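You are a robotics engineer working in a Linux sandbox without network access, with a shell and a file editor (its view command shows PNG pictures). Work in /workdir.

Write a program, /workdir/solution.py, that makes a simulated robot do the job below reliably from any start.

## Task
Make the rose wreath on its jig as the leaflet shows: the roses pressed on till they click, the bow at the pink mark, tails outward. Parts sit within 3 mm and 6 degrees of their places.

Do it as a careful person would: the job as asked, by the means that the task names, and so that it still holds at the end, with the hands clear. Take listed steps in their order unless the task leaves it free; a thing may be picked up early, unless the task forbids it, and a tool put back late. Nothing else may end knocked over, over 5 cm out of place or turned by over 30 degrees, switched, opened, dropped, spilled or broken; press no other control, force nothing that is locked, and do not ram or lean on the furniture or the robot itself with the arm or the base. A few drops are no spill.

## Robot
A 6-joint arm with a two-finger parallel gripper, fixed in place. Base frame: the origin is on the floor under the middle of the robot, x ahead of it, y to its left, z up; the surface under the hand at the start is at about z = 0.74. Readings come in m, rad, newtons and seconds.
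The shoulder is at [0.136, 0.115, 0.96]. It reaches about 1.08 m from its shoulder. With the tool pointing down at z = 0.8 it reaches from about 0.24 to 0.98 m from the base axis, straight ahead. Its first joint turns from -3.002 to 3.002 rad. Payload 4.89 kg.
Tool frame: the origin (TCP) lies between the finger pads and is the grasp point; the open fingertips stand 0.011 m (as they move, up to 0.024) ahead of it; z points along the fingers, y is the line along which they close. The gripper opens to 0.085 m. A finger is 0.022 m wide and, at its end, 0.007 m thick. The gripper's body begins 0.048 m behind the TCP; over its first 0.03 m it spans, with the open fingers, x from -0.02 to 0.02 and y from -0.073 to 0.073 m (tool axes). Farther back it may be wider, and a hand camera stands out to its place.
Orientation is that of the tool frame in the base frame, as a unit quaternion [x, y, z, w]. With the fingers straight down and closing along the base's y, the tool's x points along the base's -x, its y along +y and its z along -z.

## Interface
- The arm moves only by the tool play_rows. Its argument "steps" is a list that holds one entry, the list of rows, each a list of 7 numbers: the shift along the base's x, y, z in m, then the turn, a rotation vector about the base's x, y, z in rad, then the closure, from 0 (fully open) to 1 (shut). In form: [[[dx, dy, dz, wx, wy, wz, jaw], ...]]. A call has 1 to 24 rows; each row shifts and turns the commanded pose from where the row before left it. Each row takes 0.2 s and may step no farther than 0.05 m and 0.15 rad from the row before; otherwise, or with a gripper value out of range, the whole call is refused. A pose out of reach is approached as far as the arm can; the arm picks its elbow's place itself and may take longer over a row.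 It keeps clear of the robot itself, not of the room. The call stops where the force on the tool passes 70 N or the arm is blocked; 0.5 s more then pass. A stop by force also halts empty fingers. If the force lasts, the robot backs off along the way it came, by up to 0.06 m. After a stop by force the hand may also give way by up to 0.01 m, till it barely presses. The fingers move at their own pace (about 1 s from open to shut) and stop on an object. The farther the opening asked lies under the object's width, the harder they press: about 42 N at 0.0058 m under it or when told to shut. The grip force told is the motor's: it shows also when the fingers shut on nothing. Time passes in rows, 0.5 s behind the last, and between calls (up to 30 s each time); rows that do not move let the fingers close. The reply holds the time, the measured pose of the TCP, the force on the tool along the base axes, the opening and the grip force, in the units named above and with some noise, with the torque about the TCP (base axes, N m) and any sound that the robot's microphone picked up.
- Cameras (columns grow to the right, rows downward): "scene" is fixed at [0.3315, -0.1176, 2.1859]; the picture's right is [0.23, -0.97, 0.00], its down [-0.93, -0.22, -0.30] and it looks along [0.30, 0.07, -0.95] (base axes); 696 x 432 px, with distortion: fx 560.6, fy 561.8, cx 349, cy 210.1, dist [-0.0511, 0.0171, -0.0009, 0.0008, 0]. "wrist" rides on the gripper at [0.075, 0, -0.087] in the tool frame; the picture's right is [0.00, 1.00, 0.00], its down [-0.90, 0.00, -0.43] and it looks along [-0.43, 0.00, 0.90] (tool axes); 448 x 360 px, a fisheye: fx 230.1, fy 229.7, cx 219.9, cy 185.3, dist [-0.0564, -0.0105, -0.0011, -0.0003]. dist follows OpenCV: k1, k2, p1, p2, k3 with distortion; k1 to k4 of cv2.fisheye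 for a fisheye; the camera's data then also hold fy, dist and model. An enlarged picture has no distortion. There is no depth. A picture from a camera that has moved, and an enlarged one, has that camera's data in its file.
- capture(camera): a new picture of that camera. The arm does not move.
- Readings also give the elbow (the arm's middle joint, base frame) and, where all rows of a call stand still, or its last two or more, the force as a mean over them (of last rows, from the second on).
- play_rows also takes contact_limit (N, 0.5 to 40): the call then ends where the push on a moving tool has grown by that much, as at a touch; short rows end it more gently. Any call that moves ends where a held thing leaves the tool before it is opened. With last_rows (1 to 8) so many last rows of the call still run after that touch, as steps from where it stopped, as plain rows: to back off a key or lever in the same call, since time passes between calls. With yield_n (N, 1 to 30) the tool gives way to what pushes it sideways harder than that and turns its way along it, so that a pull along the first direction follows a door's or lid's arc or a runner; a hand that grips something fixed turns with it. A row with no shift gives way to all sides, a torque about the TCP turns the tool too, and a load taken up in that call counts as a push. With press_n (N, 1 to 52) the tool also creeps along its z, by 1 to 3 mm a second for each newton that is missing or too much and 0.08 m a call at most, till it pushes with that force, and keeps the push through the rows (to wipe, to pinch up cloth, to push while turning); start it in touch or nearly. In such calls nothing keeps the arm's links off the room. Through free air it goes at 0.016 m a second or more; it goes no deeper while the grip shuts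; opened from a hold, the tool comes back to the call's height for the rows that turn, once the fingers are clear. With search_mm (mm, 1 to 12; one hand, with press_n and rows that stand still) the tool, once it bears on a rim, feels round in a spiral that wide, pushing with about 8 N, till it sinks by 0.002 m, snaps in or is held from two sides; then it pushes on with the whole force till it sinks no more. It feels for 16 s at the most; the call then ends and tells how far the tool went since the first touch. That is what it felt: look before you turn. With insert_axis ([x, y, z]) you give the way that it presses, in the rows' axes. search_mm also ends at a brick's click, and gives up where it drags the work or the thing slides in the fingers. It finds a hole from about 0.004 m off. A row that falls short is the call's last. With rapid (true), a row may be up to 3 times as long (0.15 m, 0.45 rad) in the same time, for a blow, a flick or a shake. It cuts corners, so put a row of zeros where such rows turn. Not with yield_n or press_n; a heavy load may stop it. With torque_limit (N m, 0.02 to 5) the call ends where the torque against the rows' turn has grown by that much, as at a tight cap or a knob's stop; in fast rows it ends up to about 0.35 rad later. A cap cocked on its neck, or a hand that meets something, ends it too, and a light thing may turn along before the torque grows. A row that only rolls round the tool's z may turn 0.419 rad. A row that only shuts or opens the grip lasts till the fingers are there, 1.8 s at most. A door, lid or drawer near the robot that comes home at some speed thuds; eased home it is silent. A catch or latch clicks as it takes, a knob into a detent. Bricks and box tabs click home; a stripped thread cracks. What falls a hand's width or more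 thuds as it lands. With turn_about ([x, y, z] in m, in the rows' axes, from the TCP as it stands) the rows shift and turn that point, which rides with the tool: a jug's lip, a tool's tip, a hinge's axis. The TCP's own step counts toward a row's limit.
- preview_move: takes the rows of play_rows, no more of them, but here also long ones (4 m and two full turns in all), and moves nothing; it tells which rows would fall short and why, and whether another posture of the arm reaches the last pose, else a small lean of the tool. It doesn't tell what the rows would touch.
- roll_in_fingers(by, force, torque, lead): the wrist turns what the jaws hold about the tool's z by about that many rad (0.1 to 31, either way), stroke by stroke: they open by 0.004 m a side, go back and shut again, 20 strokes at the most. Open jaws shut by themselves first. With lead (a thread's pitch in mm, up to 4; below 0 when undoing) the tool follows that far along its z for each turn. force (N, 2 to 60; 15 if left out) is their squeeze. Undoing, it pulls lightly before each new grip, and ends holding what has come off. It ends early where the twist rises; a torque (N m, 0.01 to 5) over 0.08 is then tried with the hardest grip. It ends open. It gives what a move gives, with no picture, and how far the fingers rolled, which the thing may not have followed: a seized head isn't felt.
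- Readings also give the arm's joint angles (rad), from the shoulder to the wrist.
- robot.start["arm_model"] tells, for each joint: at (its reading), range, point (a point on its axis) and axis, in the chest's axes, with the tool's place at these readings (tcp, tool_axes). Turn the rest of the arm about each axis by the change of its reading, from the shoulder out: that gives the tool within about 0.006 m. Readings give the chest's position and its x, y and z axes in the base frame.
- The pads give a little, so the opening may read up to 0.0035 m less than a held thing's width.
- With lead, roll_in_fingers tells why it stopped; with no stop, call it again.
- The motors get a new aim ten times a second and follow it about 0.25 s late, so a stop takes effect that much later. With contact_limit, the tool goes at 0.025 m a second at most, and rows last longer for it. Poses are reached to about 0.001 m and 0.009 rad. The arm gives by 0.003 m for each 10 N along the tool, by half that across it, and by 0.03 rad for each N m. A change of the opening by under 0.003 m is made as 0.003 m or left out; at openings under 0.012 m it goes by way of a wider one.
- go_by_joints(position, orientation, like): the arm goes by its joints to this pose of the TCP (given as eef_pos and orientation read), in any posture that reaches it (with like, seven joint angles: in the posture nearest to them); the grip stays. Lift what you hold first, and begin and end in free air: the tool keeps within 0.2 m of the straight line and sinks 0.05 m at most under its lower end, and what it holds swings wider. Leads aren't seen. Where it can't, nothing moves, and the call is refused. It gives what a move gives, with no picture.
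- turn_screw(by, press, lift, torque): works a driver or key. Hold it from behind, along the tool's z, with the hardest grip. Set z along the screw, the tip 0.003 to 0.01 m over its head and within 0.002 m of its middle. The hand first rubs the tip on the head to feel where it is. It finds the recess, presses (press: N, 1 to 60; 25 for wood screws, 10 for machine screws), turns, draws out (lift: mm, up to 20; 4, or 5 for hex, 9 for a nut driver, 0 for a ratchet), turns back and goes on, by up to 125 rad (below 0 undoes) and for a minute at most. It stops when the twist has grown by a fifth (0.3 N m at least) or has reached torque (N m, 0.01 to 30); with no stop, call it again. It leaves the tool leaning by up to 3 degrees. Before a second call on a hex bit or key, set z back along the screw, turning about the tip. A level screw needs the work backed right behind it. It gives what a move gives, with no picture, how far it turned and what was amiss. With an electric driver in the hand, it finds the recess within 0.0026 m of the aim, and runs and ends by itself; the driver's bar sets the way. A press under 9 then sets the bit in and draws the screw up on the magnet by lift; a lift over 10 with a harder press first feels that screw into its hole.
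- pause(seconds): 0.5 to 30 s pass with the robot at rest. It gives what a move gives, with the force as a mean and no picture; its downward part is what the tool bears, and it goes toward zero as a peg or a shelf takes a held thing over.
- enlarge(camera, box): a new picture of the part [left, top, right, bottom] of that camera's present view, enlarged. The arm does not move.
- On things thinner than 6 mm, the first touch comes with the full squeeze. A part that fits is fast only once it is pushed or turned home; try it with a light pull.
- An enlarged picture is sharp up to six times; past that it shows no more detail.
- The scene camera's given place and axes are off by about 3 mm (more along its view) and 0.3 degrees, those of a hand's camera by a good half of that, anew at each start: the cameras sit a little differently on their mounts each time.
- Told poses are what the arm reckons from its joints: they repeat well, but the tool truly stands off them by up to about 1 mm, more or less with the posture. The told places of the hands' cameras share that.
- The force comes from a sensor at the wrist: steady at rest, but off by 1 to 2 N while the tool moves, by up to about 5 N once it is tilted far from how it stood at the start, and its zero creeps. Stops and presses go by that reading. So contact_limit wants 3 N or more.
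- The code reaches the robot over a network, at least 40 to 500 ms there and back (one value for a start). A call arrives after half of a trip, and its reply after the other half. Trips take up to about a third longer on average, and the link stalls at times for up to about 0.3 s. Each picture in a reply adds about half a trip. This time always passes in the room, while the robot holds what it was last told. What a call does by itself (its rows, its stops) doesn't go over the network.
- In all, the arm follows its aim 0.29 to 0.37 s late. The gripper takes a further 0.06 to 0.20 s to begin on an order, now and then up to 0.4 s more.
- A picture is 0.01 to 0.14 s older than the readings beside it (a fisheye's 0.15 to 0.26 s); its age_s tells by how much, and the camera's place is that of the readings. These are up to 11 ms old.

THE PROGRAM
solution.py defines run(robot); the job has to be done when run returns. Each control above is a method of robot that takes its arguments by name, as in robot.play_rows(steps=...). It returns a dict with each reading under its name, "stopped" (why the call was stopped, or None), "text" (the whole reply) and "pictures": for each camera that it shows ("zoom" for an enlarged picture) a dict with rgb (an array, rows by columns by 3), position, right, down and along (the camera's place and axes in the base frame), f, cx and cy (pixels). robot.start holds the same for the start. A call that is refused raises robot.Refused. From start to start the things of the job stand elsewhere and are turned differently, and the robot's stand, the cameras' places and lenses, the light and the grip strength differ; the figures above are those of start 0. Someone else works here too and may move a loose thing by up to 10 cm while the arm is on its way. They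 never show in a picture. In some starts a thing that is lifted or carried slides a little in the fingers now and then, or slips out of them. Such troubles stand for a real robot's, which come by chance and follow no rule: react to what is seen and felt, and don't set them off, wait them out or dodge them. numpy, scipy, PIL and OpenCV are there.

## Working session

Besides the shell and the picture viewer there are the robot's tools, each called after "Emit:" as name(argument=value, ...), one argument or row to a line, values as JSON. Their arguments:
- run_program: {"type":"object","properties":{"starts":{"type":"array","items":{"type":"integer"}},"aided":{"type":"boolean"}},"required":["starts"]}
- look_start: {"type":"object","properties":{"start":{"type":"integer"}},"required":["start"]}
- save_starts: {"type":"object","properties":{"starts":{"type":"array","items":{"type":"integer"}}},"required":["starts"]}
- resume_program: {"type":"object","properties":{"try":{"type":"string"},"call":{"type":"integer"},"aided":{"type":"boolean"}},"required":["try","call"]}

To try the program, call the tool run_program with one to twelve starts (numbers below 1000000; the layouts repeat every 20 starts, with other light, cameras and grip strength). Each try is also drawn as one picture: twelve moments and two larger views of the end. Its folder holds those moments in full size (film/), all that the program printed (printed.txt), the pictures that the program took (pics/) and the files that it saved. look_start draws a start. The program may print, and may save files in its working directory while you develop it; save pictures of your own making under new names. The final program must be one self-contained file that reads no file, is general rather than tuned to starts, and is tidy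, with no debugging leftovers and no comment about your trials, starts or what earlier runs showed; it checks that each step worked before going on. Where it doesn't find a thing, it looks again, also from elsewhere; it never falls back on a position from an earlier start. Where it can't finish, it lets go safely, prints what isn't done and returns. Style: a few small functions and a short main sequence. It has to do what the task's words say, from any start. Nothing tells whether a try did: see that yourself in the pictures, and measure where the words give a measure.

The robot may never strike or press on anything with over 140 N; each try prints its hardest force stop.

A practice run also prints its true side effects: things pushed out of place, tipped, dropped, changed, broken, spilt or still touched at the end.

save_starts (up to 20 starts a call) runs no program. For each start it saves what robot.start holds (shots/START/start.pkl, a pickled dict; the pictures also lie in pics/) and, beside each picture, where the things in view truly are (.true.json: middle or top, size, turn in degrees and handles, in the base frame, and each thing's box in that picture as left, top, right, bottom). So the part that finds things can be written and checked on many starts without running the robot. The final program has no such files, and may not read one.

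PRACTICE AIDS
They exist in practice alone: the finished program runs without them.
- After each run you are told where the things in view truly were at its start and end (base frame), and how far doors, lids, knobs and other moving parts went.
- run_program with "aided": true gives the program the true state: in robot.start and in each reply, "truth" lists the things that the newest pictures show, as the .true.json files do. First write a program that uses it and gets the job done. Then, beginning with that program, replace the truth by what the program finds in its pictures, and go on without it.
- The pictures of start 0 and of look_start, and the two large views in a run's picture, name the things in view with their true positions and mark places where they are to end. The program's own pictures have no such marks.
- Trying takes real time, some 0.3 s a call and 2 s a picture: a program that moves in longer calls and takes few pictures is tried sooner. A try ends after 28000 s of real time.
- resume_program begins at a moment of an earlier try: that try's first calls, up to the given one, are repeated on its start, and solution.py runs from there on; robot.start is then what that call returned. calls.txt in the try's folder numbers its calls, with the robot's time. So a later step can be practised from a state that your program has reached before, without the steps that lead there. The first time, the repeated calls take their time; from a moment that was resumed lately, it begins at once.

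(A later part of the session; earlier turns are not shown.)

View /tmp/a.png

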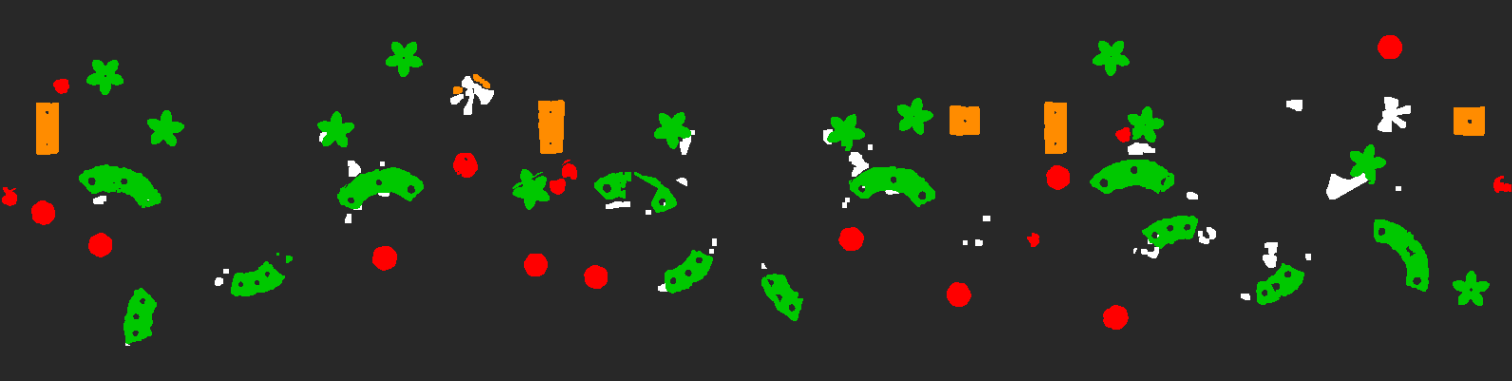

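```bash
cd /workdir && ls -la . src dev runs && wc -l src/*
```

```text
.:
total 76
drwxr-xr-x  8 agent agent  4096 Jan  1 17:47 .
drwxr-xr-x 22 root  root   4096 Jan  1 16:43 ..
drwxr-xr-x  2 agent agent  4096 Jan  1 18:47 dev
drwxr-xr-x  2 agent agent  4096 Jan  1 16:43 pics
drwxr-xr-x 19 agent agent  4096 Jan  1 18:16 runs
drwxr-xr-x 22 agent agent  4096 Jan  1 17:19 shots
-rw-r--r--  1 agent agent 39595 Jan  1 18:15 solution.py
drwxr-xr-x  2 agent agent  4096 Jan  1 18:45 src
drwxr-xr-x  3 agent agent  4096 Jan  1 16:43 start0

dev:
total 53424
drwxr-xr-x 2 agent agent     4096 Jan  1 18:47 .
drwxr-xr-x 8 agent agent     4096 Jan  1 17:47 ..
-rw-r--r-- 1 agent agent 54584069 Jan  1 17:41 F2.pkl
-rw-r--r-- 1 agent agent     2145 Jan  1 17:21 base.py
-rw-r--r-- 1 agent agent     1125 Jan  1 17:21 e1.py
-rw-r--r-- 1 agent agent     2547 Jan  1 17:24 e2.py
-rw-r--r-- 1 agent agent     1362 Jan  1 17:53 e3.py
-rw-r--r-- 1 agent agent     6479 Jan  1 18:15 e4.py
-rw-r--r-- 1 agent agent     2410 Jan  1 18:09 lib.py
-rw-r--r-- 1 agent agent      835 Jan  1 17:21 mont.py
-rw-r--r-- 1 agent agent      258 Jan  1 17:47 rec.py
-rw-r--r-- 1 agent agent     2135 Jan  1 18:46 shape.py
-rw-r--r-- 1 agent agent      111 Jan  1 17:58 t1.py
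-rw-r--r-- 1 agent agent     1201 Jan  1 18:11 t10.py
-rw-r--r-- 1 agent agent      373 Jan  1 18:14 t11.py
-rw-r--r-- 1 agent agent     2806 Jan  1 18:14 t12.py
-rw-r--r-- 1 agent agent      653 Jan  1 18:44 t13.py
-rw-r--r-- 1 agent agent      540 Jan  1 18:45 t14.py
-rw-r--r-- 1 agent agent     1067 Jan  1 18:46 t15.py
-rw-r--r-- 1 agent agent     1380 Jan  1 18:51 t16.py
-rw-r--r-- 1 agent agent      187 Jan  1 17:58 t2.py
-rw-r--r-- 1 agent agent      665 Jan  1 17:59 t3.py
-rw-r--r-- 1 agent agent      379 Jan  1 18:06 t4.py
-rw-r--r-- 1 agent agent     2592 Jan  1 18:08 t5.py
-rw-r--r-- 1 agent agent     1199 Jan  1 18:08 t6.py
-rw-r--r-- 1 agent agent      658 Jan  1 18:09 t7.py
-rw-r--r-- 1 agent agent     1037 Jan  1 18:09 t8.py
-rw-r--r-- 1 agent agent     1339 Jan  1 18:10 t9.py
-rw-r--r-- 1 agent agent     2045 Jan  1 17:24 util.py

runs:
total 76
drwxr-xr-x 19 agent agent 4096 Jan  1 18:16 .
drwxr-xr-x  8 agent agent 4096 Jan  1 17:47 ..
drwxr-xr-x  4 agent agent 4096 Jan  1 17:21 002_start0
drwxr-xr-x  4 agent agent 4096 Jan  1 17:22 003_start0
drwxr-xr-x  4 agent agent 4096 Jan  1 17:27 004_start2
drwxr-xr-x  4 agent agent 4096 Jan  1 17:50 005_start0
drwxr-xr-x  4 agent agent 4096 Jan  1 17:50 005_start14
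drwxr-xr-x  4 agent agent 4096 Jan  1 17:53 006_start0
drwxr-xr-x  4 agent agent 4096 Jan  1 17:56 007_start10
drwxr-xr-x  4 agent agent 4096 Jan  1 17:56 007_start15
drwxr-xr-x  4 agent agent 4096 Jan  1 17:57 007_start17
drwxr-xr-x  4 agent agent 4096 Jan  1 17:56 007_start18
drwxr-xr-x  4 agent agent 4096 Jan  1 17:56 007_start19
drwxr-xr-x  4 agent agent 4096 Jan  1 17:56 007_start2
drwxr-xr-x  4 agent agent 4096 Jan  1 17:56 007_start4
drwxr-xr-x  4 agent agent 4096 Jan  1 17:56 007_start5
drwxr-xr-x  4 agent agent 4096 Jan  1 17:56 007_start6
drwxr-xr-x  4 agent agent 4096 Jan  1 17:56 007_start9
drwxr-xr-x  4 agent agent 4096 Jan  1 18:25 008_start0

src:
total 60
drwxr-xr-x 2 agent agent  4096 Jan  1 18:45 .
drwxr-xr-x 8 agent agent  4096 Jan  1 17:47 ..
-rw-r--r-- 1 agent agent 19660 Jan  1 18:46 10_core.py
-rw-r--r-- 1 agent agent  5800 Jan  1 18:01 20_jig.py
-rw-r--r-- 1 agent agent  4932 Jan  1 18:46 30_fit.py
-rw-r--r-- 1 agent agent  6150 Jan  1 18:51 40_parts.py
-rw-r--r-- 1 agent agent  6531 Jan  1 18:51 50_table.py
  423 src/10_core.py
  120 src/20_jig.py
   97 src/30_fit.py
  121 src/40_parts.py
  121 src/50_table.py
  882 total
```

```bash
cd /workdir && cat src/10_core.py
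```

```text
"""Builds the rose wreath on its jig.

Everything is reckoned in the jig's frame: origin under the middle of the disc, x away from
the pink mark, y to the left, z up from the floor. Poses are 4 x 4 matrices, lengths metres.
"""
from dataclasses import dataclass, field
from functools import cached_property

import cv2
import numpy as np
from scipy import ndimage
from scipy.optimize import least_squares
from scipy.spatial.transform import Rotation

# The workplace.
TABLE, JIG_TOP, JIG_RADIUS = 0.74, 0.752, 0.127
TABLE_X, TABLE_Y = (-0.44, 0.36), (-0.53, 0.53)
BACK_WALL, LEFT_WALL, COUNTER_Y, COUNTER_TOP = 0.367, 0.537, -0.55, 0.97
LEAFLET_FOOT, LEAFLET_RISE, LEAFLET_HALF = np.array([0.175, 0, TABLE]), np.array([0.193, 0, 0.265]), 0.21
MARK = np.array([[-0.057, 0, 0], [-0.0207, -0.02, 0], [-0.0207, 0.02, 0]])

# The robot.
UPPER_ARM, FOREARM, SIDE_STEP, WRIST_LINK, HAND_LENGTH = 0.425, 0.392, 0.134, 0.1, 0.242
JOINT_LOW = np.array([-2.9, -1.5, 0.12, -1.0, 0.35, -2.97])
JOINT_HIGH = np.array([2.9, 1.85, 2.75, 4.2, 2.8, 2.97])
FULL_OPENING = 0.0853
CAMERA_PITCH = 0.4444
X, Y, Z = np.eye(3)


class Trouble(Exception):
    """A step did not go as planned."""


# ---------------------------------------------------------------- geometry

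def shift(*offset):
    pose = np.eye(4)
    pose[:3, 3] = np.ravel(offset)
    return pose


def turn(axis, angle=1.0):
    pose = np.eye(4)
    pose[:3, :3] = cv2.Rodrigues(np.asarray(axis, float) * angle)[0]
    return pose


def inverse(pose):
    return np.linalg.inv(pose)


def apply(pose, points):
    return np.asarray(points) @ pose[:3, :3].T + pose[:3, 3]


def unit(vector):
    return vector / np.linalg.norm(vector, axis=-1, keepdims=True)


def wrap(angle, period=2 * np.pi):
    return (angle + period / 2) % period - period / 2


def heading(vector):
    return np.arctan2(vector[1], vector[0])


def polar(radius, angle, z=0.0):
    return np.stack(np.broadcast_arrays(radius * np.cos(angle), radius * np.sin(angle), z), -1)


def nudge(step):
    """The pose of a shift and a rotation vector, six numbers."""
    return shift(step[:3]) @ turn(step[3:6])


def difference(start, end):
    """The shift and rotation vector that lead from one pose to another."""
    return np.r_[end[:3, 3] - start[:3, 3], Rotation.from_matrix(end[:3, :3] @ start[:3, :3].T).as_rotvec()]


def advance(pose, step):
    result = turn(step[3:]) @ pose
    result[:3, 3] = pose[:3, 3] + step[:3]
    return result


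def hand_pose(point, yaw, lean=0.0, roll=0.0):
    """Fingers down with the camera trailing the heading yaw, leant to point ahead, rolled to point left."""
    return shift(point) @ turn(Z, yaw) @ turn(X, roll) @ turn(Y, np.pi - lean)


# ---------------------------------------------------------------- kinematics and clearance

def chain(base, q):
    """The tool's pose and the joints' places (shoulder, elbow, three of the wrist) at angles q."""
    ahead, left = polar(1, q[0]), polar(1, q[0] + np.pi / 2)
    elbow = UPPER_ARM * (ahead * np.sin(q[1]) + Z * np.cos(q[1]))
    wrist1 = elbow + FOREARM * (ahead * np.sin(q[1] + q[2]) + Z * np.cos(q[1] + q[2]))
    pitch = q[1] + q[2] - q[3]
    link = ahead * np.cos(pitch) - Z * np.sin(pitch)
    wrist2 = wrist1 + SIDE_STEP * left
    wrist3 = wrist2 + WRIST_LINK * link
    along = np.cross(left, link) * np.sin(q[4]) + left * np.cos(q[4])
    tool = shift(wrist3 + HAND_LENGTH * along)
    tool[:3, :3] = np.c_[-link, np.cross(link, along), along]
    places = [SIDE_STEP * left, elbow + SIDE_STEP * left, elbow, wrist1, wrist2, wrist3]
    return base @ tool @ turn(Z, q[5]), apply(base, places)


def solve(base, pose):
    """The joint angles, elbow up, that give the tool this pose; None if it is out of reach."""
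    tool = inverse(base) @ pose
    along = tool[:3, 2]
    wrist3 = tool[:3, 3] - HAND_LENGTH * along
    if np.hypot(*wrist3[:2]) < 2 * SIDE_STEP:
        return None
    pan = heading(wrist3) - np.arcsin(SIDE_STEP / np.hypot(*wrist3[:2]))
    ahead, left = polar(1, pan), polar(1, pan + np.pi / 2)
    link = unit(np.cross(along, left))
    wrist1 = wrist3 - WRIST_LINK * link
    out, up = wrist1 @ ahead, wrist1[2]
    bend = (out ** 2 + up ** 2 - UPPER_ARM ** 2 - FOREARM ** 2) / (2 * UPPER_ARM * FOREARM)
    if abs(bend) > 1:
        return None
    elbow = np.arccos(bend)
    lift = np.arctan2(out, up) - np.arctan2(FOREARM * np.sin(elbow), UPPER_ARM + FOREARM * bend)
    q = np.array([pan, lift, elbow, lift + elbow - np.arctan2(-link[2], link @ ahead), np.arccos(along @ left),
                  np.arctan2(tool[:3, 0] @ np.cross(link, along), -tool[:3, 0] @ link)])
    return q if np.all((q > JOINT_LOW) & (q < JOINT_HIGH)) else None


def fingertip(opening):
    """How far the fingertips stand ahead of the TCP."""
    return np.sqrt(0.0572 ** 2 - (opening / 2 - 0.006) ** 2) - 0.0332


def hand_balls(opening):
    """Balls (x, y, z, radius) in the tool's frame that cover the hand."""
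    tip, half = fingertip(opening), opening / 2
    balls = [[0.085, 0, -0.104, 0.023], [0.055, 0, -0.118, 0.015], [-0.046, 0, -0.097, 0.016],
             [-0.046, 0, -0.125, 0.016], [0, 0, -0.075, 0.03], [0, 0, -0.11, 0.042], [0, 0, -0.15, 0.042],
             [0, 0, -0.19, 0.042]]
    for side in (-1, 1):
        balls += [[x, side * (half + 0.0037), tip - back, 0.0037]
                  for x in (-0.0075, 0, 0.0075) for back in (0.0037, 0.012)]
        balls += [[x, side * (half + 0.006), tip - 0.024, 0.007] for x in (-0.005, 0.005)]
        balls += [[0, side * (half + 0.012), tip - 0.045, 0.016], [0, side * (0.046 + half / 4), -0.07, 0.02]]
    return np.array(balls)


def arm_balls(places):
    """Balls that cover the arm's links, from the joints' places."""
    shoulder, outer_elbow, elbow, wrist1, wrist2, wrist3 = places
    runs = [(shoulder, outer_elbow, 4, 0.07), (elbow, wrist1, 7, 0.055), (wrist1, wrist2, 3, 0.055),
            (wrist2, wrist3, 3, 0.055), (wrist1, wrist1 - 0.2 * (wrist2 - wrist1), 2, 0.05)]
    return np.vstack([np.c_[np.linspace(a, b, n), np.full(n, radius)] for a, b, n, radius in runs])


def outside(*overshoots):
    """The distance to a box-like body, from how far a point lies beyond each of its faces."""
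    over = np.stack(np.broadcast_arrays(*overshoots))
    return np.linalg.norm(np.maximum(over, 0), axis=0) + np.minimum(over.max(0), 0)


def leaflet_gap(points, leaflets):
    """How far points are from the wedge under the leaflet, at whichever of the given poses it stands."""
    local = np.stack([apply(inverse(pose), points) for pose in leaflets])
    return outside(local @ unit(np.cross(LEAFLET_RISE, Y)), abs(local[..., 1]) - LEAFLET_HALF).min(0)


def room_gap(balls, leaflets):
    """The least distance of the balls from the walls, the counter and the leaflet."""
    x, y, z, radius = balls.T
    gaps = [BACK_WALL - x, LEFT_WALL - y, outside(y - COUNTER_Y, z - COUNTER_TOP), leaflet_gap(balls[:, :3], leaflets)]
    return (np.min(gaps, 0) - radius).min()


def things_gap(balls, posts):
    """The least distance of the balls from upright cylinders (x, y, top, radius)."""
    if not len(posts):
        return np.inf
    apart = np.linalg.norm(balls[:, None, :2] - posts[:, :2], axis=-1) - posts[:, 3]
    return (outside(apart, balls[:, 2:3] - posts[:, 2]) - balls[:, 3:]).min()


# ---------------------------------------------------------------- pictures

class Picture:
    """A picture and the pose of its camera (x right, y down, z along)."""

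    def __init__(self, data, pose, tool=None, opening=FULL_OPENING):
        self.data, self.pose, self.eye, self.tool, self.opening = data, pose, pose[:3, 3], tool, opening
        self.rgb = data["rgb"].astype(np.float32)
        self.focal = np.array([data["f"], data.get("fy", data["f"])])
        self.middle = np.array([data["cx"], data["cy"]])

    def project(self, points):
        local = (np.asarray(points) - self.eye) @ self.pose[:3, :3]
        flat = local[..., :2] / np.maximum(local[..., 2:], 1e-4)
        if "dist" in self.data:
            k, radius = self.data["dist"], np.linalg.norm(flat, axis=-1, keepdims=True) + 1e-9
            bent = np.arctan(radius) if self.data["model"] == "fisheye" else radius
            flat = flat * bent * (1 + k[0] * bent ** 2 + k[1] * bent ** 4) / radius
        return flat * self.focal + self.middle

    def rays(self, pixels):
        """The lines of sight through pixels of an enlarged picture."""
        flat = (np.asarray(pixels) - self.middle) / self.focal
        return unit(np.concatenate([flat, np.ones_like(flat[..., :1])], -1) @ self.pose[:3, :3].T)

    def on_plane(self, pixels, point, normal=Z):
        rays = self.rays(pixels)
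        return self.eye + rays * ((point - self.eye) @ normal / (rays @ normal))[..., None]

    def sample(self, points, layer=None):
        """The colours (or a layer's values) seen at a two-dimensional array of points; 0 out of view."""
        pixels = np.clip(self.project(points), -9, 2000).astype(np.float32)
        return cv2.remap(self.rgb if layer is None else layer, pixels[..., 0], pixels[..., 1], cv2.INTER_LINEAR)

    @cached_property
    def tones(self):
        """Lightness, red against green, and green against blue, with the camera's tone curve undone."""
        rgb = cv2.GaussianBlur(self.rgb, (0, 0), 1.0)
        red, green, blue = np.moveaxis(np.log(rgb + 9) - 0.65 * np.log(289 - rgb), -1, 0)
        return np.dstack([(red + green + blue) / 3, red - green, green - blue])

    def shows(self, points):
        """Which points lie inside the picture and not behind the hand."""
        pixels = self.project(points)
        seen = np.all((pixels > 2) & (pixels < np.subtract(self.rgb.shape[1::-1], 3)), -1)
        eye, local = apply(inverse(self.tool), self.eye), apply(inverse(self.tool), points)
        for face in np.linspace(0.0125, -0.0125, 5):
            share = (eye[0] - face) / np.maximum(eye[0] - local[..., 0], 1e-6)
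            _, y, z = np.moveaxis(eye + share[..., None] * (local - eye), -1, 0)
            finger = (abs(y) > self.opening / 2 - 0.0015) & (z < fingertip(self.opening) + 0.003)
            seen &= ~((share < 1) & (finger | (z < -0.049) & (face > 0.01)))
        return seen


def grid(pose, half, step):
    """A raster of points in the xy plane of a pose."""
    half = np.broadcast_to(half, 2)
    x, y = np.meshgrid(*(np.arange(-round(h / step), round(h / step) + 1) * step for h in half), indexing="ij")
    return apply(pose, np.stack([x, y, 0 * x], -1))


def told_pose(data):
    pose = shift(data["position"])
    pose[:3, :3] = Rotation.from_matrix(np.c_[data["right"], data["down"], data["along"]]).as_matrix()
    return pose


# ---------------------------------------------------------------- the arm

class Arm:
    """Moves the robot and takes its pictures, in the jig's frame."""

    NOMINAL_MOUNT = shift(0.075, 0, -0.0865) @ turn(Y, -CAMERA_PITCH) @ turn(Z, np.pi / 2)

    def __init__(self, robot):
        self.robot, self.reading = robot, robot.start
        self.to_jig = np.eye(4)
        self.mount = self.NOMINAL_MOUNT
        self.aim, self.opening = self.tool, FULL_OPENING
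        self.leaflets = [shift(LEAFLET_FOOT + [-0.01, y, 0]) for y in (-0.06, 0.06)]
        self.lens = robot.start["pictures"]["wrist"]
        self.camera_bias = shift(self.lens["position"] - (self.tool @ self.mount)[:3, 3])
        self.shoulder = shift(np.add(robot.start["chest position"], robot.start["arm_model"]["point"][0]))

    @property
    def tool(self):
        pose = shift(self.reading["eef_pos"])
        pose[:3, :3] = Rotation.from_quat(self.reading["orientation"]).as_matrix()
        return self.to_jig @ pose

    @property
    def base(self):
        return self.to_jig @ self.shoulder

    def reframe(self, jig):
        """Takes the jig's pose, given in the present frame, as the new frame."""
        self.to_jig, self.aim = inverse(jig) @ self.to_jig, inverse(jig) @ self.aim

    @property
    def force(self):
        return self.to_jig[:3, :3] @ self.reading["wrist_force"]

    def gap(self, pose, opening=FULL_OPENING, posts=(), floor=TABLE, q=None):
        """How far the robot stays from everything at this pose; below zero where it can't stand so."""
        q = solve(self.base, pose) if q is None else q
        if q is None:
            return -1.0
        balls = hand_balls(opening)
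        balls = np.vstack([np.c_[apply(pose, balls[:, :3]), balls[:, 3]], arm_balls(chain(self.base, q)[1])])
        if (balls[:, 2] - balls[:, 3]).min() < floor:
            return -1.0
        return min(room_gap(balls, self.leaflets), things_gap(balls, posts))

    def follow(self, poses, rest=0, **options):
        """Plays one row for each pose, then rows at rest. Tells why it stopped early, or None."""
        rotate = self.to_jig[:3, :3].T
        closure = float(np.clip(1 - self.opening / FULL_OPENING, 0, 1))
        steps = [difference(a, b) for a, b in zip([self.aim, *poses], poses)] + [np.zeros(6)] * rest
        rows = [[*map(float, rotate @ step[:3]), *map(float, rotate @ step[3:]), closure] for step in steps]
        for first in range(0, len(rows), 24):
            self.reading = self.robot.play_rows(steps=[rows[first:first + 24]], **options)
            if self.reading["stopped"]:
                break
        self.aim = poses[-1] if len(poses) else self.aim
        lag = difference(self.aim, self.tool)
        if self.reading["stopped"] or np.linalg.norm(lag[:3]) > 0.002 or np.linalg.norm(lag[3:]) > 0.016:
            self.aim = self.tool
        return self.reading["stopped"]

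    def line(self, goal, pace=0.03, rest=0, **options):
        """Moves straight to a pose, at most pace metres a row."""
        step = difference(self.aim, goal)
        count = int(max(np.linalg.norm(step[:3]) / pace, np.linalg.norm(step[3:]) / 0.12)) + 1
        return self.follow([advance(self.aim, step * (k + 1) / count) for k in range(count)], rest, **options)

    def settle(self, goal, point=np.zeros(3)):
        """Trims the arm's aim till a point of the tool stands right over its place in the goal pose."""
        for _ in range(5):
            miss = apply(goal, point) - apply(self.tool, point)
            twist = difference(self.tool, goal)[3:]
            twist *= np.abs(twist) > 0.007
            if np.hypot(*miss[:2]) < 0.00045 and not twist.any():
                break
            self.line(advance(self.aim, 0.7 * np.r_[miss, twist]))
        self.aim = goal

    def sweep(self, start, end):
        """The joint angles and poses, one for each row, of an even turn of the joints."""
        count = int(np.abs(end - start).max() / 0.13) + 2
        while True:
            angles = np.linspace(start, end, count + 1)
            poses = [chain(self.base, q)[0] for q in angles]
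            steps = np.array([difference(a, b) for a, b in zip(poses, poses[1:])])
            if np.linalg.norm(steps[:, :3], axis=1).max() < 0.043 and np.linalg.norm(steps[:, 3:], axis=1).max() < 0.135:
                return angles[1:], poses[1:]
            count += 1 + count // 8

    def travel(self, goal, floor=0.84, rest=2):
        """Goes through free air to a pose, round the room and above floor."""
        start, end = np.delete(self.reading["joint angles"], 2), solve(self.base, goal)
        if end is None:
            raise Trouble("a pose is out of reach")
        start = start if solve(self.base, self.aim) is None else solve(self.base, self.aim)
        ends = [chain(self.base, q)[0] for q in (start, end)]
        floor = min(floor, *(self.lowest(pose) - 0.004 for pose in ends))
        margin = min(0.025, *(self.gap(pose, self.opening, q=q) - 0.004 for pose, q in zip(ends, (start, end))))
        for stops in self.detours(start, end):
            legs = [self.sweep(a, b) for a, b in zip([start, *stops], [*stops, end])]
            angles, poses = (np.concatenate(part) for part in zip(*legs))
            if all(self.gap(pose, self.opening, floor=floor, q=q) > margin for q, pose in zip(angles, poses)):
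                if self.follow(list(poses), rest):
                    raise Trouble("the arm was stopped on its way")
                return
        raise Trouble("there is no clear way to a pose")

    def detours(self, start, end):
        """Lists of stops between two postures: none, then ever farther in over the table."""
        yield []
        hub = solve(self.base, hand_pose([-0.1, 0, 1.0], heading(-self.base[:2, 3])))
        for first, second in ((0.15, 0.15), (0.35, 0.35), (0, 0.6), (0.6, 0), (0.6, 0.6), (1, 1)):
            yield [np.r_[(q + share * (hub - q))[:5], q[5]] for q, share in ((start, first), (end, second))]

    def lowest(self, pose):
        balls = hand_balls(self.opening)
        return (apply(pose, balls[:, :3])[:, 2] - balls[:, 3]).min()

    def grip(self, opening):
        """Drives the jaws to an opening and tells the one they reach."""
        self.opening = opening
        self.follow([], rest=3)
        return self.reading["opening"]

    def picture(self, data):
        """Wraps a wrist picture, with the camera placed by the measured mount."""
        tool = self.to_jig @ inverse(self.camera_bias) @ told_pose(data) @ inverse(self.NOMINAL_MOUNT)
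        return Picture(data, tool @ self.mount, tool, self.reading["opening"])

    def look(self, point, radius):
        """An enlarged wrist picture of a ball round a point."""
        lens = Picture(self.lens, self.tool @ self.mount)
        local = apply(inverse(lens.pose), point)
        sight = unit(local)
        across = unit(np.cross(Y, sight))
        rim = local + radius * polar(1, np.arange(8) * np.pi / 4) @ [across, np.cross(sight, across), sight]
        flat = rim[:, :2] / np.maximum(rim[:, 2:], 0.02)
        corners = [[[x, y, 1] for x in (flat[:, 0].min(), flat[:, 0].max())] for y in (flat[:, 1].min(), flat[:, 1].max())]
        pixels = lens.project(apply(lens.pose, corners))
        size = self.lens["rgb"].shape[1::-1]
        low = np.clip([pixels[:, 0, 0].max(), pixels[0, :, 1].max()], 0, np.subtract(size, 20))
        high = np.clip([pixels[:, 1, 0].min(), pixels[1, :, 1].min()], low + 20, size)
        box = [int(round(value)) for value in (*low, *high)]
        return self.picture(self.robot.enlarge(camera="wrist", box=box)["pictures"]["zoom"])

    def view_poses(self, point, distance):
        """Poses from which the camera sees a point, each with its line of sight."""
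        for slant in (0.0, 0.2, 0.4, 0.6, 0.8):
            for yaw in np.arange(12) * np.pi / 6:
                for lean in (slant, slant - 0.35):
                    sight = polar(np.sin(slant), yaw, -np.cos(slant))
                    pose = hand_pose(point - distance * sight, yaw, lean) @ shift(-self.mount[:3, 3])
                    yield pose, sight

    def view(self, point, radius, distance=0.22, want=-Z):
        """Goes where the camera sees a point along about the wanted line of sight, and looks."""
        roll = self.reading["joint angles"][6]
        options = []
        for pose, sight in self.view_poses(np.asarray(point), distance):
            q = solve(self.base, pose)
            if q is not None and q[2] > 0.3:
                askew = np.arccos(min((pose @ self.mount)[:3, 2] @ sight, 1)) * radius / distance
                options.append((np.arccos(min(sight @ want, 1)) + askew + 0.04 * (abs(q[5] - roll) + abs(q[5])), pose))
        for _, pose in sorted(options, key=lambda option: option[0]):
            if self.gap(pose, floor=0.82) > 0.025:
                self.travel(pose)
                return self.look(point, radius)
        raise Trouble("there is no place to look from")
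```

```bash
cd /workdir && cat src/20_jig.py src/30_fit.py
```

```text
# ---------------------------------------------------------------- finding the jig

def pinkness(rgb):
    return np.minimum(rgb[..., 0], rgb[..., 2]) - rgb[..., 1]


def ring_kernel(inner, outer, step):
    radius = np.linalg.norm(grid(np.eye(4), outer, step), axis=-1)
    return ((radius >= inner) & (radius <= outer)).astype(np.uint8)


def spot_mark(picture):
    """How clearly a picture shows a pink spot amid yellow wood, and where."""
    points = grid(shift(0.4, 0, JIG_TOP), (0.8, 1.1), 0.004)
    pink = pinkness(cv2.GaussianBlur(picture.sample(points), (0, 0), 1.2))
    score = pink - cv2.dilate(pink, ring_kernel(0.036, 0.055, 0.004))
    return score.max(), points[np.unravel_index(score.argmax(), score.shape)]


def edge_points(picture, layer, places, normals, reach):
    """Where a layer of the picture falls most steeply along each normal, within reach of its place."""
    offsets = np.linspace(-reach, reach, 41)
    fall = -np.gradient(picture.sample(places[:, None] + offsets[:, None] * normals[:, None], layer), axis=1)
    weight = np.maximum(fall - 0.5 * fall.max(1, keepdims=True), 0) + 1e-9
    return places + normals * (weight @ offsets / weight.sum(1))[:, None]


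def mark_corners(picture, near):
    """The pixels of the pink triangle's three corners, anticlockwise from above."""
    points = grid(shift(near), 0.05, 0.0005)
    layer = cv2.GaussianBlur(pinkness(picture.rgb), (0, 0), 0.8)
    pink = picture.sample(points, layer + 255) - 255
    level = (np.percentile(pink, 98) + np.median(pink[pink > -250])) / 2
    contours = cv2.findContours((pink > level).astype(np.uint8), cv2.RETR_EXTERNAL, cv2.CHAIN_APPROX_NONE)[0]
    outline = max(contours, key=cv2.contourArea)[:, 0]
    area, corners = cv2.minEnclosingTriangle(np.float32(points[outline[:, 1], outline[:, 0], None, :2] * 1000))
    if not 550 < area < 950:
        raise Trouble("the pink mark isn't clear")
    corners = np.c_[corners[:, 0] / 1000, np.full(3, near[2])]
    corners = corners[np.argsort(np.arctan2(*(corners - corners.mean(0)).T[1::-1]))]
    sides = []
    for a, b in zip(corners, np.roll(corners, -1, 0)):
        places = a + np.linspace(0.15, 0.85, 30)[:, None] * (b - a)
        edge = edge_points(picture, layer, places, np.tile(unit(np.cross(b - a, Z)), (30, 1)), 0.002)
        du, dv, u, v = cv2.fitLine(np.float32(picture.project(edge)), cv2.DIST_HUBER, 0, 0.01, 0.01).ravel()
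        sides.append(np.cross([u, v, 1.0], [u + 100.0 * du, v + 100.0 * dv, 1.0]))
    meets = np.cross(np.roll(sides, 1, 0), sides)
    return meets[:, :2] / meets[:, 2:]


def jig_pose(picture, near):
    """The jig's pose by the mark: of its three corners the tip is the one that puts the disc's rim right."""
    corners = picture.on_plane(mark_corners(picture, near), near)
    colour = np.log(cv2.GaussianBlur(picture.rgb, (0, 0), 1) + 10)
    yellow = colour[..., 1] - colour[..., 2]
    around = np.linspace(0, 2 * np.pi, 90)[None]
    options = []
    for tip in corners:
        pose = shift(*tip[:2], 0) @ turn(Z, heading(corners.mean(0) - tip)) @ shift(-MARK[0])
        inner, outer = (picture.sample(apply(pose, polar(JIG_RADIUS + d, around, JIG_TOP)), yellow)
                        for d in (-0.006, 0.008))
        options.append((np.median(inner - outer), pose))
    return max(options, key=lambda option: option[0])[1]


def find_jig(arm):
    """Finds the jig, first from afar and then from above, and makes its frame the arm's."""
    pictures = arm.robot.start["pictures"]
    for attempt in range(5):
        score, mark = max(spot_mark(Picture(data, told_pose(data))) for data in pictures.values())
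        if score > 55:
            break
        inward = shift(*-0.1 * arm.tool[:2, 3], 0.05) if np.hypot(*arm.tool[:2, 3]) > 0.45 else shift(0, 0, 0.05)
        arm.line(turn(Z, -0.3 * np.sign(arm.tool[1, 3])) @ inward @ arm.aim, rest=2)
        pictures = {name: arm.robot.capture(camera=name)["pictures"][name] for name in pictures}
    else:
        raise Trouble("the jig isn't in sight")
    arm.line(hand_pose([*0.95 * mark[:2], 1.02], heading(mark)), pace=0.04, rest=2)
    arm.reframe(jig_pose(arm.look(mark, 0.18), mark))


def fit_mount(pictures):
    """The corrections of the camera's mount and the jig's frame that make all pictures of the mark agree."""
    near = MARK.mean(0) + JIG_TOP * Z
    pixels = []
    for picture in pictures:
        corners = mark_corners(picture, near)
        pixels.append(np.roll(corners, -picture.on_plane(corners, near)[:, 0].argmin(), 0))

    def unpack(x):
        return nudge(x[:6]), shift(*x[6:8], 0) @ turn(Z, x[8])

    def misses(x):
        mount, jig = unpack(x)
        rows = [x[:3] / 30, x[3:6] / 60]
        for picture, seen in zip(pictures, pixels):
            moved = Picture(picture.data, picture.pose @ mount)
            scale = np.linalg.norm(near - moved.eye) / moved.focal[0]
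            rows.append((moved.project(apply(jig, MARK + JIG_TOP * Z)) - seen).ravel() * scale)
        return np.concatenate(rows) * 1000

    fit = least_squares(misses, np.zeros(9), x_scale=0.001, loss="soft_l1", f_scale=0.2)
    if np.median(np.abs(fit.fun)) > 0.3:
        raise Trouble("the pictures of the pink mark disagree")
    return unpack(fit.x)


def calibrate(arm):
    """Looks at the mark from six sides to learn how the camera sits on the hand."""
    middle = MARK.mean(0) + JIG_TOP * Z
    pictures = []
    for yaw, height, back in ((0, 0.95, 0), (1.57, 0.95, 0), (2, 0.82, 0.03), (0, 0.82, 0.03), (-2, 0.82, 0.03),
                              (-1.57, 0.95, 0)):
        arm.travel(hand_pose([*middle[:2], height], yaw) @ shift(-back, 0, 0), floor=0.79)
        pictures.append(arm.look(middle, 0.04))
    mount, jig = fit_mount(pictures)
    arm.mount = arm.mount @ mount
    arm.reframe(jig)


# ---------------------------------------------------------------- fitting a part's outline to pictures

@dataclass
class Lump:
    """A convex bit of a part, and two mixes of tones in one of which it exceeds what lies behind it."""
    points: np.ndarray
    contrasts: tuple
    inlaid: bool = False


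def lathe(*profile, centre=(0, 0, 0)):
    """Points on circles (radius, height) about an upright axis."""
    return np.vstack([polar(radius, np.arange(40) * np.pi / 20, height) for radius, height in profile]) + centre


def outline(picture, lumps, pose, spacing=0.0012):
    """Places on the outline that a part at this pose shows, their outward normals and their contrasts."""
    hulls = []
    for lump in lumps:
        points = apply(pose, lump.points)
        hulls.append(points[cv2.convexHull(np.float32(picture.project(points)), returnPoints=False)[:, 0]])
    walls = [unit(np.cross(np.roll(hull, -1, 0) - picture.eye, hull - picture.eye)) for hull in hulls]
    rows = []
    for lump, hull, wall in zip(lumps, hulls, walls):
        loop = np.vstack([hull, hull[:1]])
        along = np.r_[0, np.cumsum(np.linalg.norm(np.cross(np.diff(loop, axis=0), unit(hull - picture.eye)), axis=1))]
        count = max(int(along[-1] / spacing), 20)
        stops = (np.arange(count) + 0.5) * along[-1] / count
        places = np.column_stack([np.interp(stops, along, axis) for axis in loop.T])
        normals = wall[np.searchsorted(along, stops) - 1]
        seen = picture.shows(places + 0.001 * normals)
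        for other, other_wall in zip(lumps, walls):
            if other is not lump and not lump.inlaid and not other.inlaid:
                seen &= ((places + 0.001 * normals - picture.eye) @ other_wall.T).max(1) > 0
        rows.append(np.c_[places, normals, np.tile(np.resize(lump.contrasts, 6), (count, 1))][seen])
    return np.split(np.vstack(rows), (3, 6), axis=1)


def steps_across(picture, places, normals, contrasts, shifts, gap=0.0006):
    """How strongly the picture steps down along each normal, in that place's contrast, at each shift."""
    spots = places[:, None] + shifts
    inner, outer = (picture.sample(spots + side * normals[:, None], picture.tones) for side in (-gap, gap))
    return ((inner - outer) @ contrasts.reshape(-1, 2, 3).transpose(0, 2, 1)).max(-1)


def agreement(pictures, lumps, pose):
    """How much of a part's outline lies on clear edges, from 0 to 1."""
    scores = []
    for picture in pictures:
        places, normals, contrasts = outline(picture, lumps, pose)
        if len(places):
            shifts = np.array([[-0.0005], [0], [0.0005]]) * normals[:, None]
            scores.extend(np.clip(steps_across(picture, places, normals, contrasts, shifts).max(1), 0, 1))
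    return np.sum(scores) / max(len(scores), 30)


def search(pictures, lumps, poses, half, step=0.0015):
    """Each pose, shifted across the table by up to half to where it matches best; the best comes first."""
    shifts = grid(np.eye(4), half, step).reshape(-1, 3)
    results = []
    for pose in poses:
        score, count = np.zeros(len(shifts)), 0
        for picture in pictures:
            edge = outline(picture, lumps, pose, 0.003)
            if len(edge[0]):
                score += np.clip(steps_across(picture, *edge, shifts, 0.8 * step), -1, 1).sum(0)
                count += len(edge[0])
        results.append((score.max() / max(count, 30), shift(shifts[score.argmax()]) @ pose))
    return [pose for _, pose in sorted(results, key=lambda result: -result[0])]


def refine(pictures, lumps, pose, slack, reaches=(0.003, 0.002, 0.0015, 0.001, 0.001)):
    """Moves a part till its outline lies on the pictures' edges; slack: how freely it may shift and turn."""
    start = pose
    for reach in reaches:
        levers, gaps, weights = [], [], []
        offsets = np.linspace(-reach, reach, 21)
        for picture in pictures:
            places, normals, contrasts = outline(picture, lumps, pose)
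            if len(places):
                steps = steps_across(picture, places, normals, contrasts, offsets[:, None] * normals[:, None])
                peaks = np.maximum(steps - 0.6 * steps.max(1, keepdims=True), 0) + 1e-9
                levers.append(np.c_[normals, np.cross(places - pose[:3, 3], normals)])
                gaps.append(peaks @ offsets / peaks.sum(1))
                weights.append(np.clip(steps.max(1), 0, 1) ** 2 / 0.0012 ** 2)
        if not levers:
            break
        levers, gaps, weights = map(np.concatenate, (levers, gaps, weights))
        stiffness, step = 1 / np.square(slack), np.zeros(6)
        for _ in range(4):
            trust = weights / (1 + ((gaps - levers @ step) / (0.4 * reach)) ** 2)
            step = np.linalg.solve(levers.T * trust @ levers + np.diag(stiffness),
                                   levers.T * trust @ gaps + stiffness * difference(pose, start))
        pose = advance(pose, step)
    return pose
```

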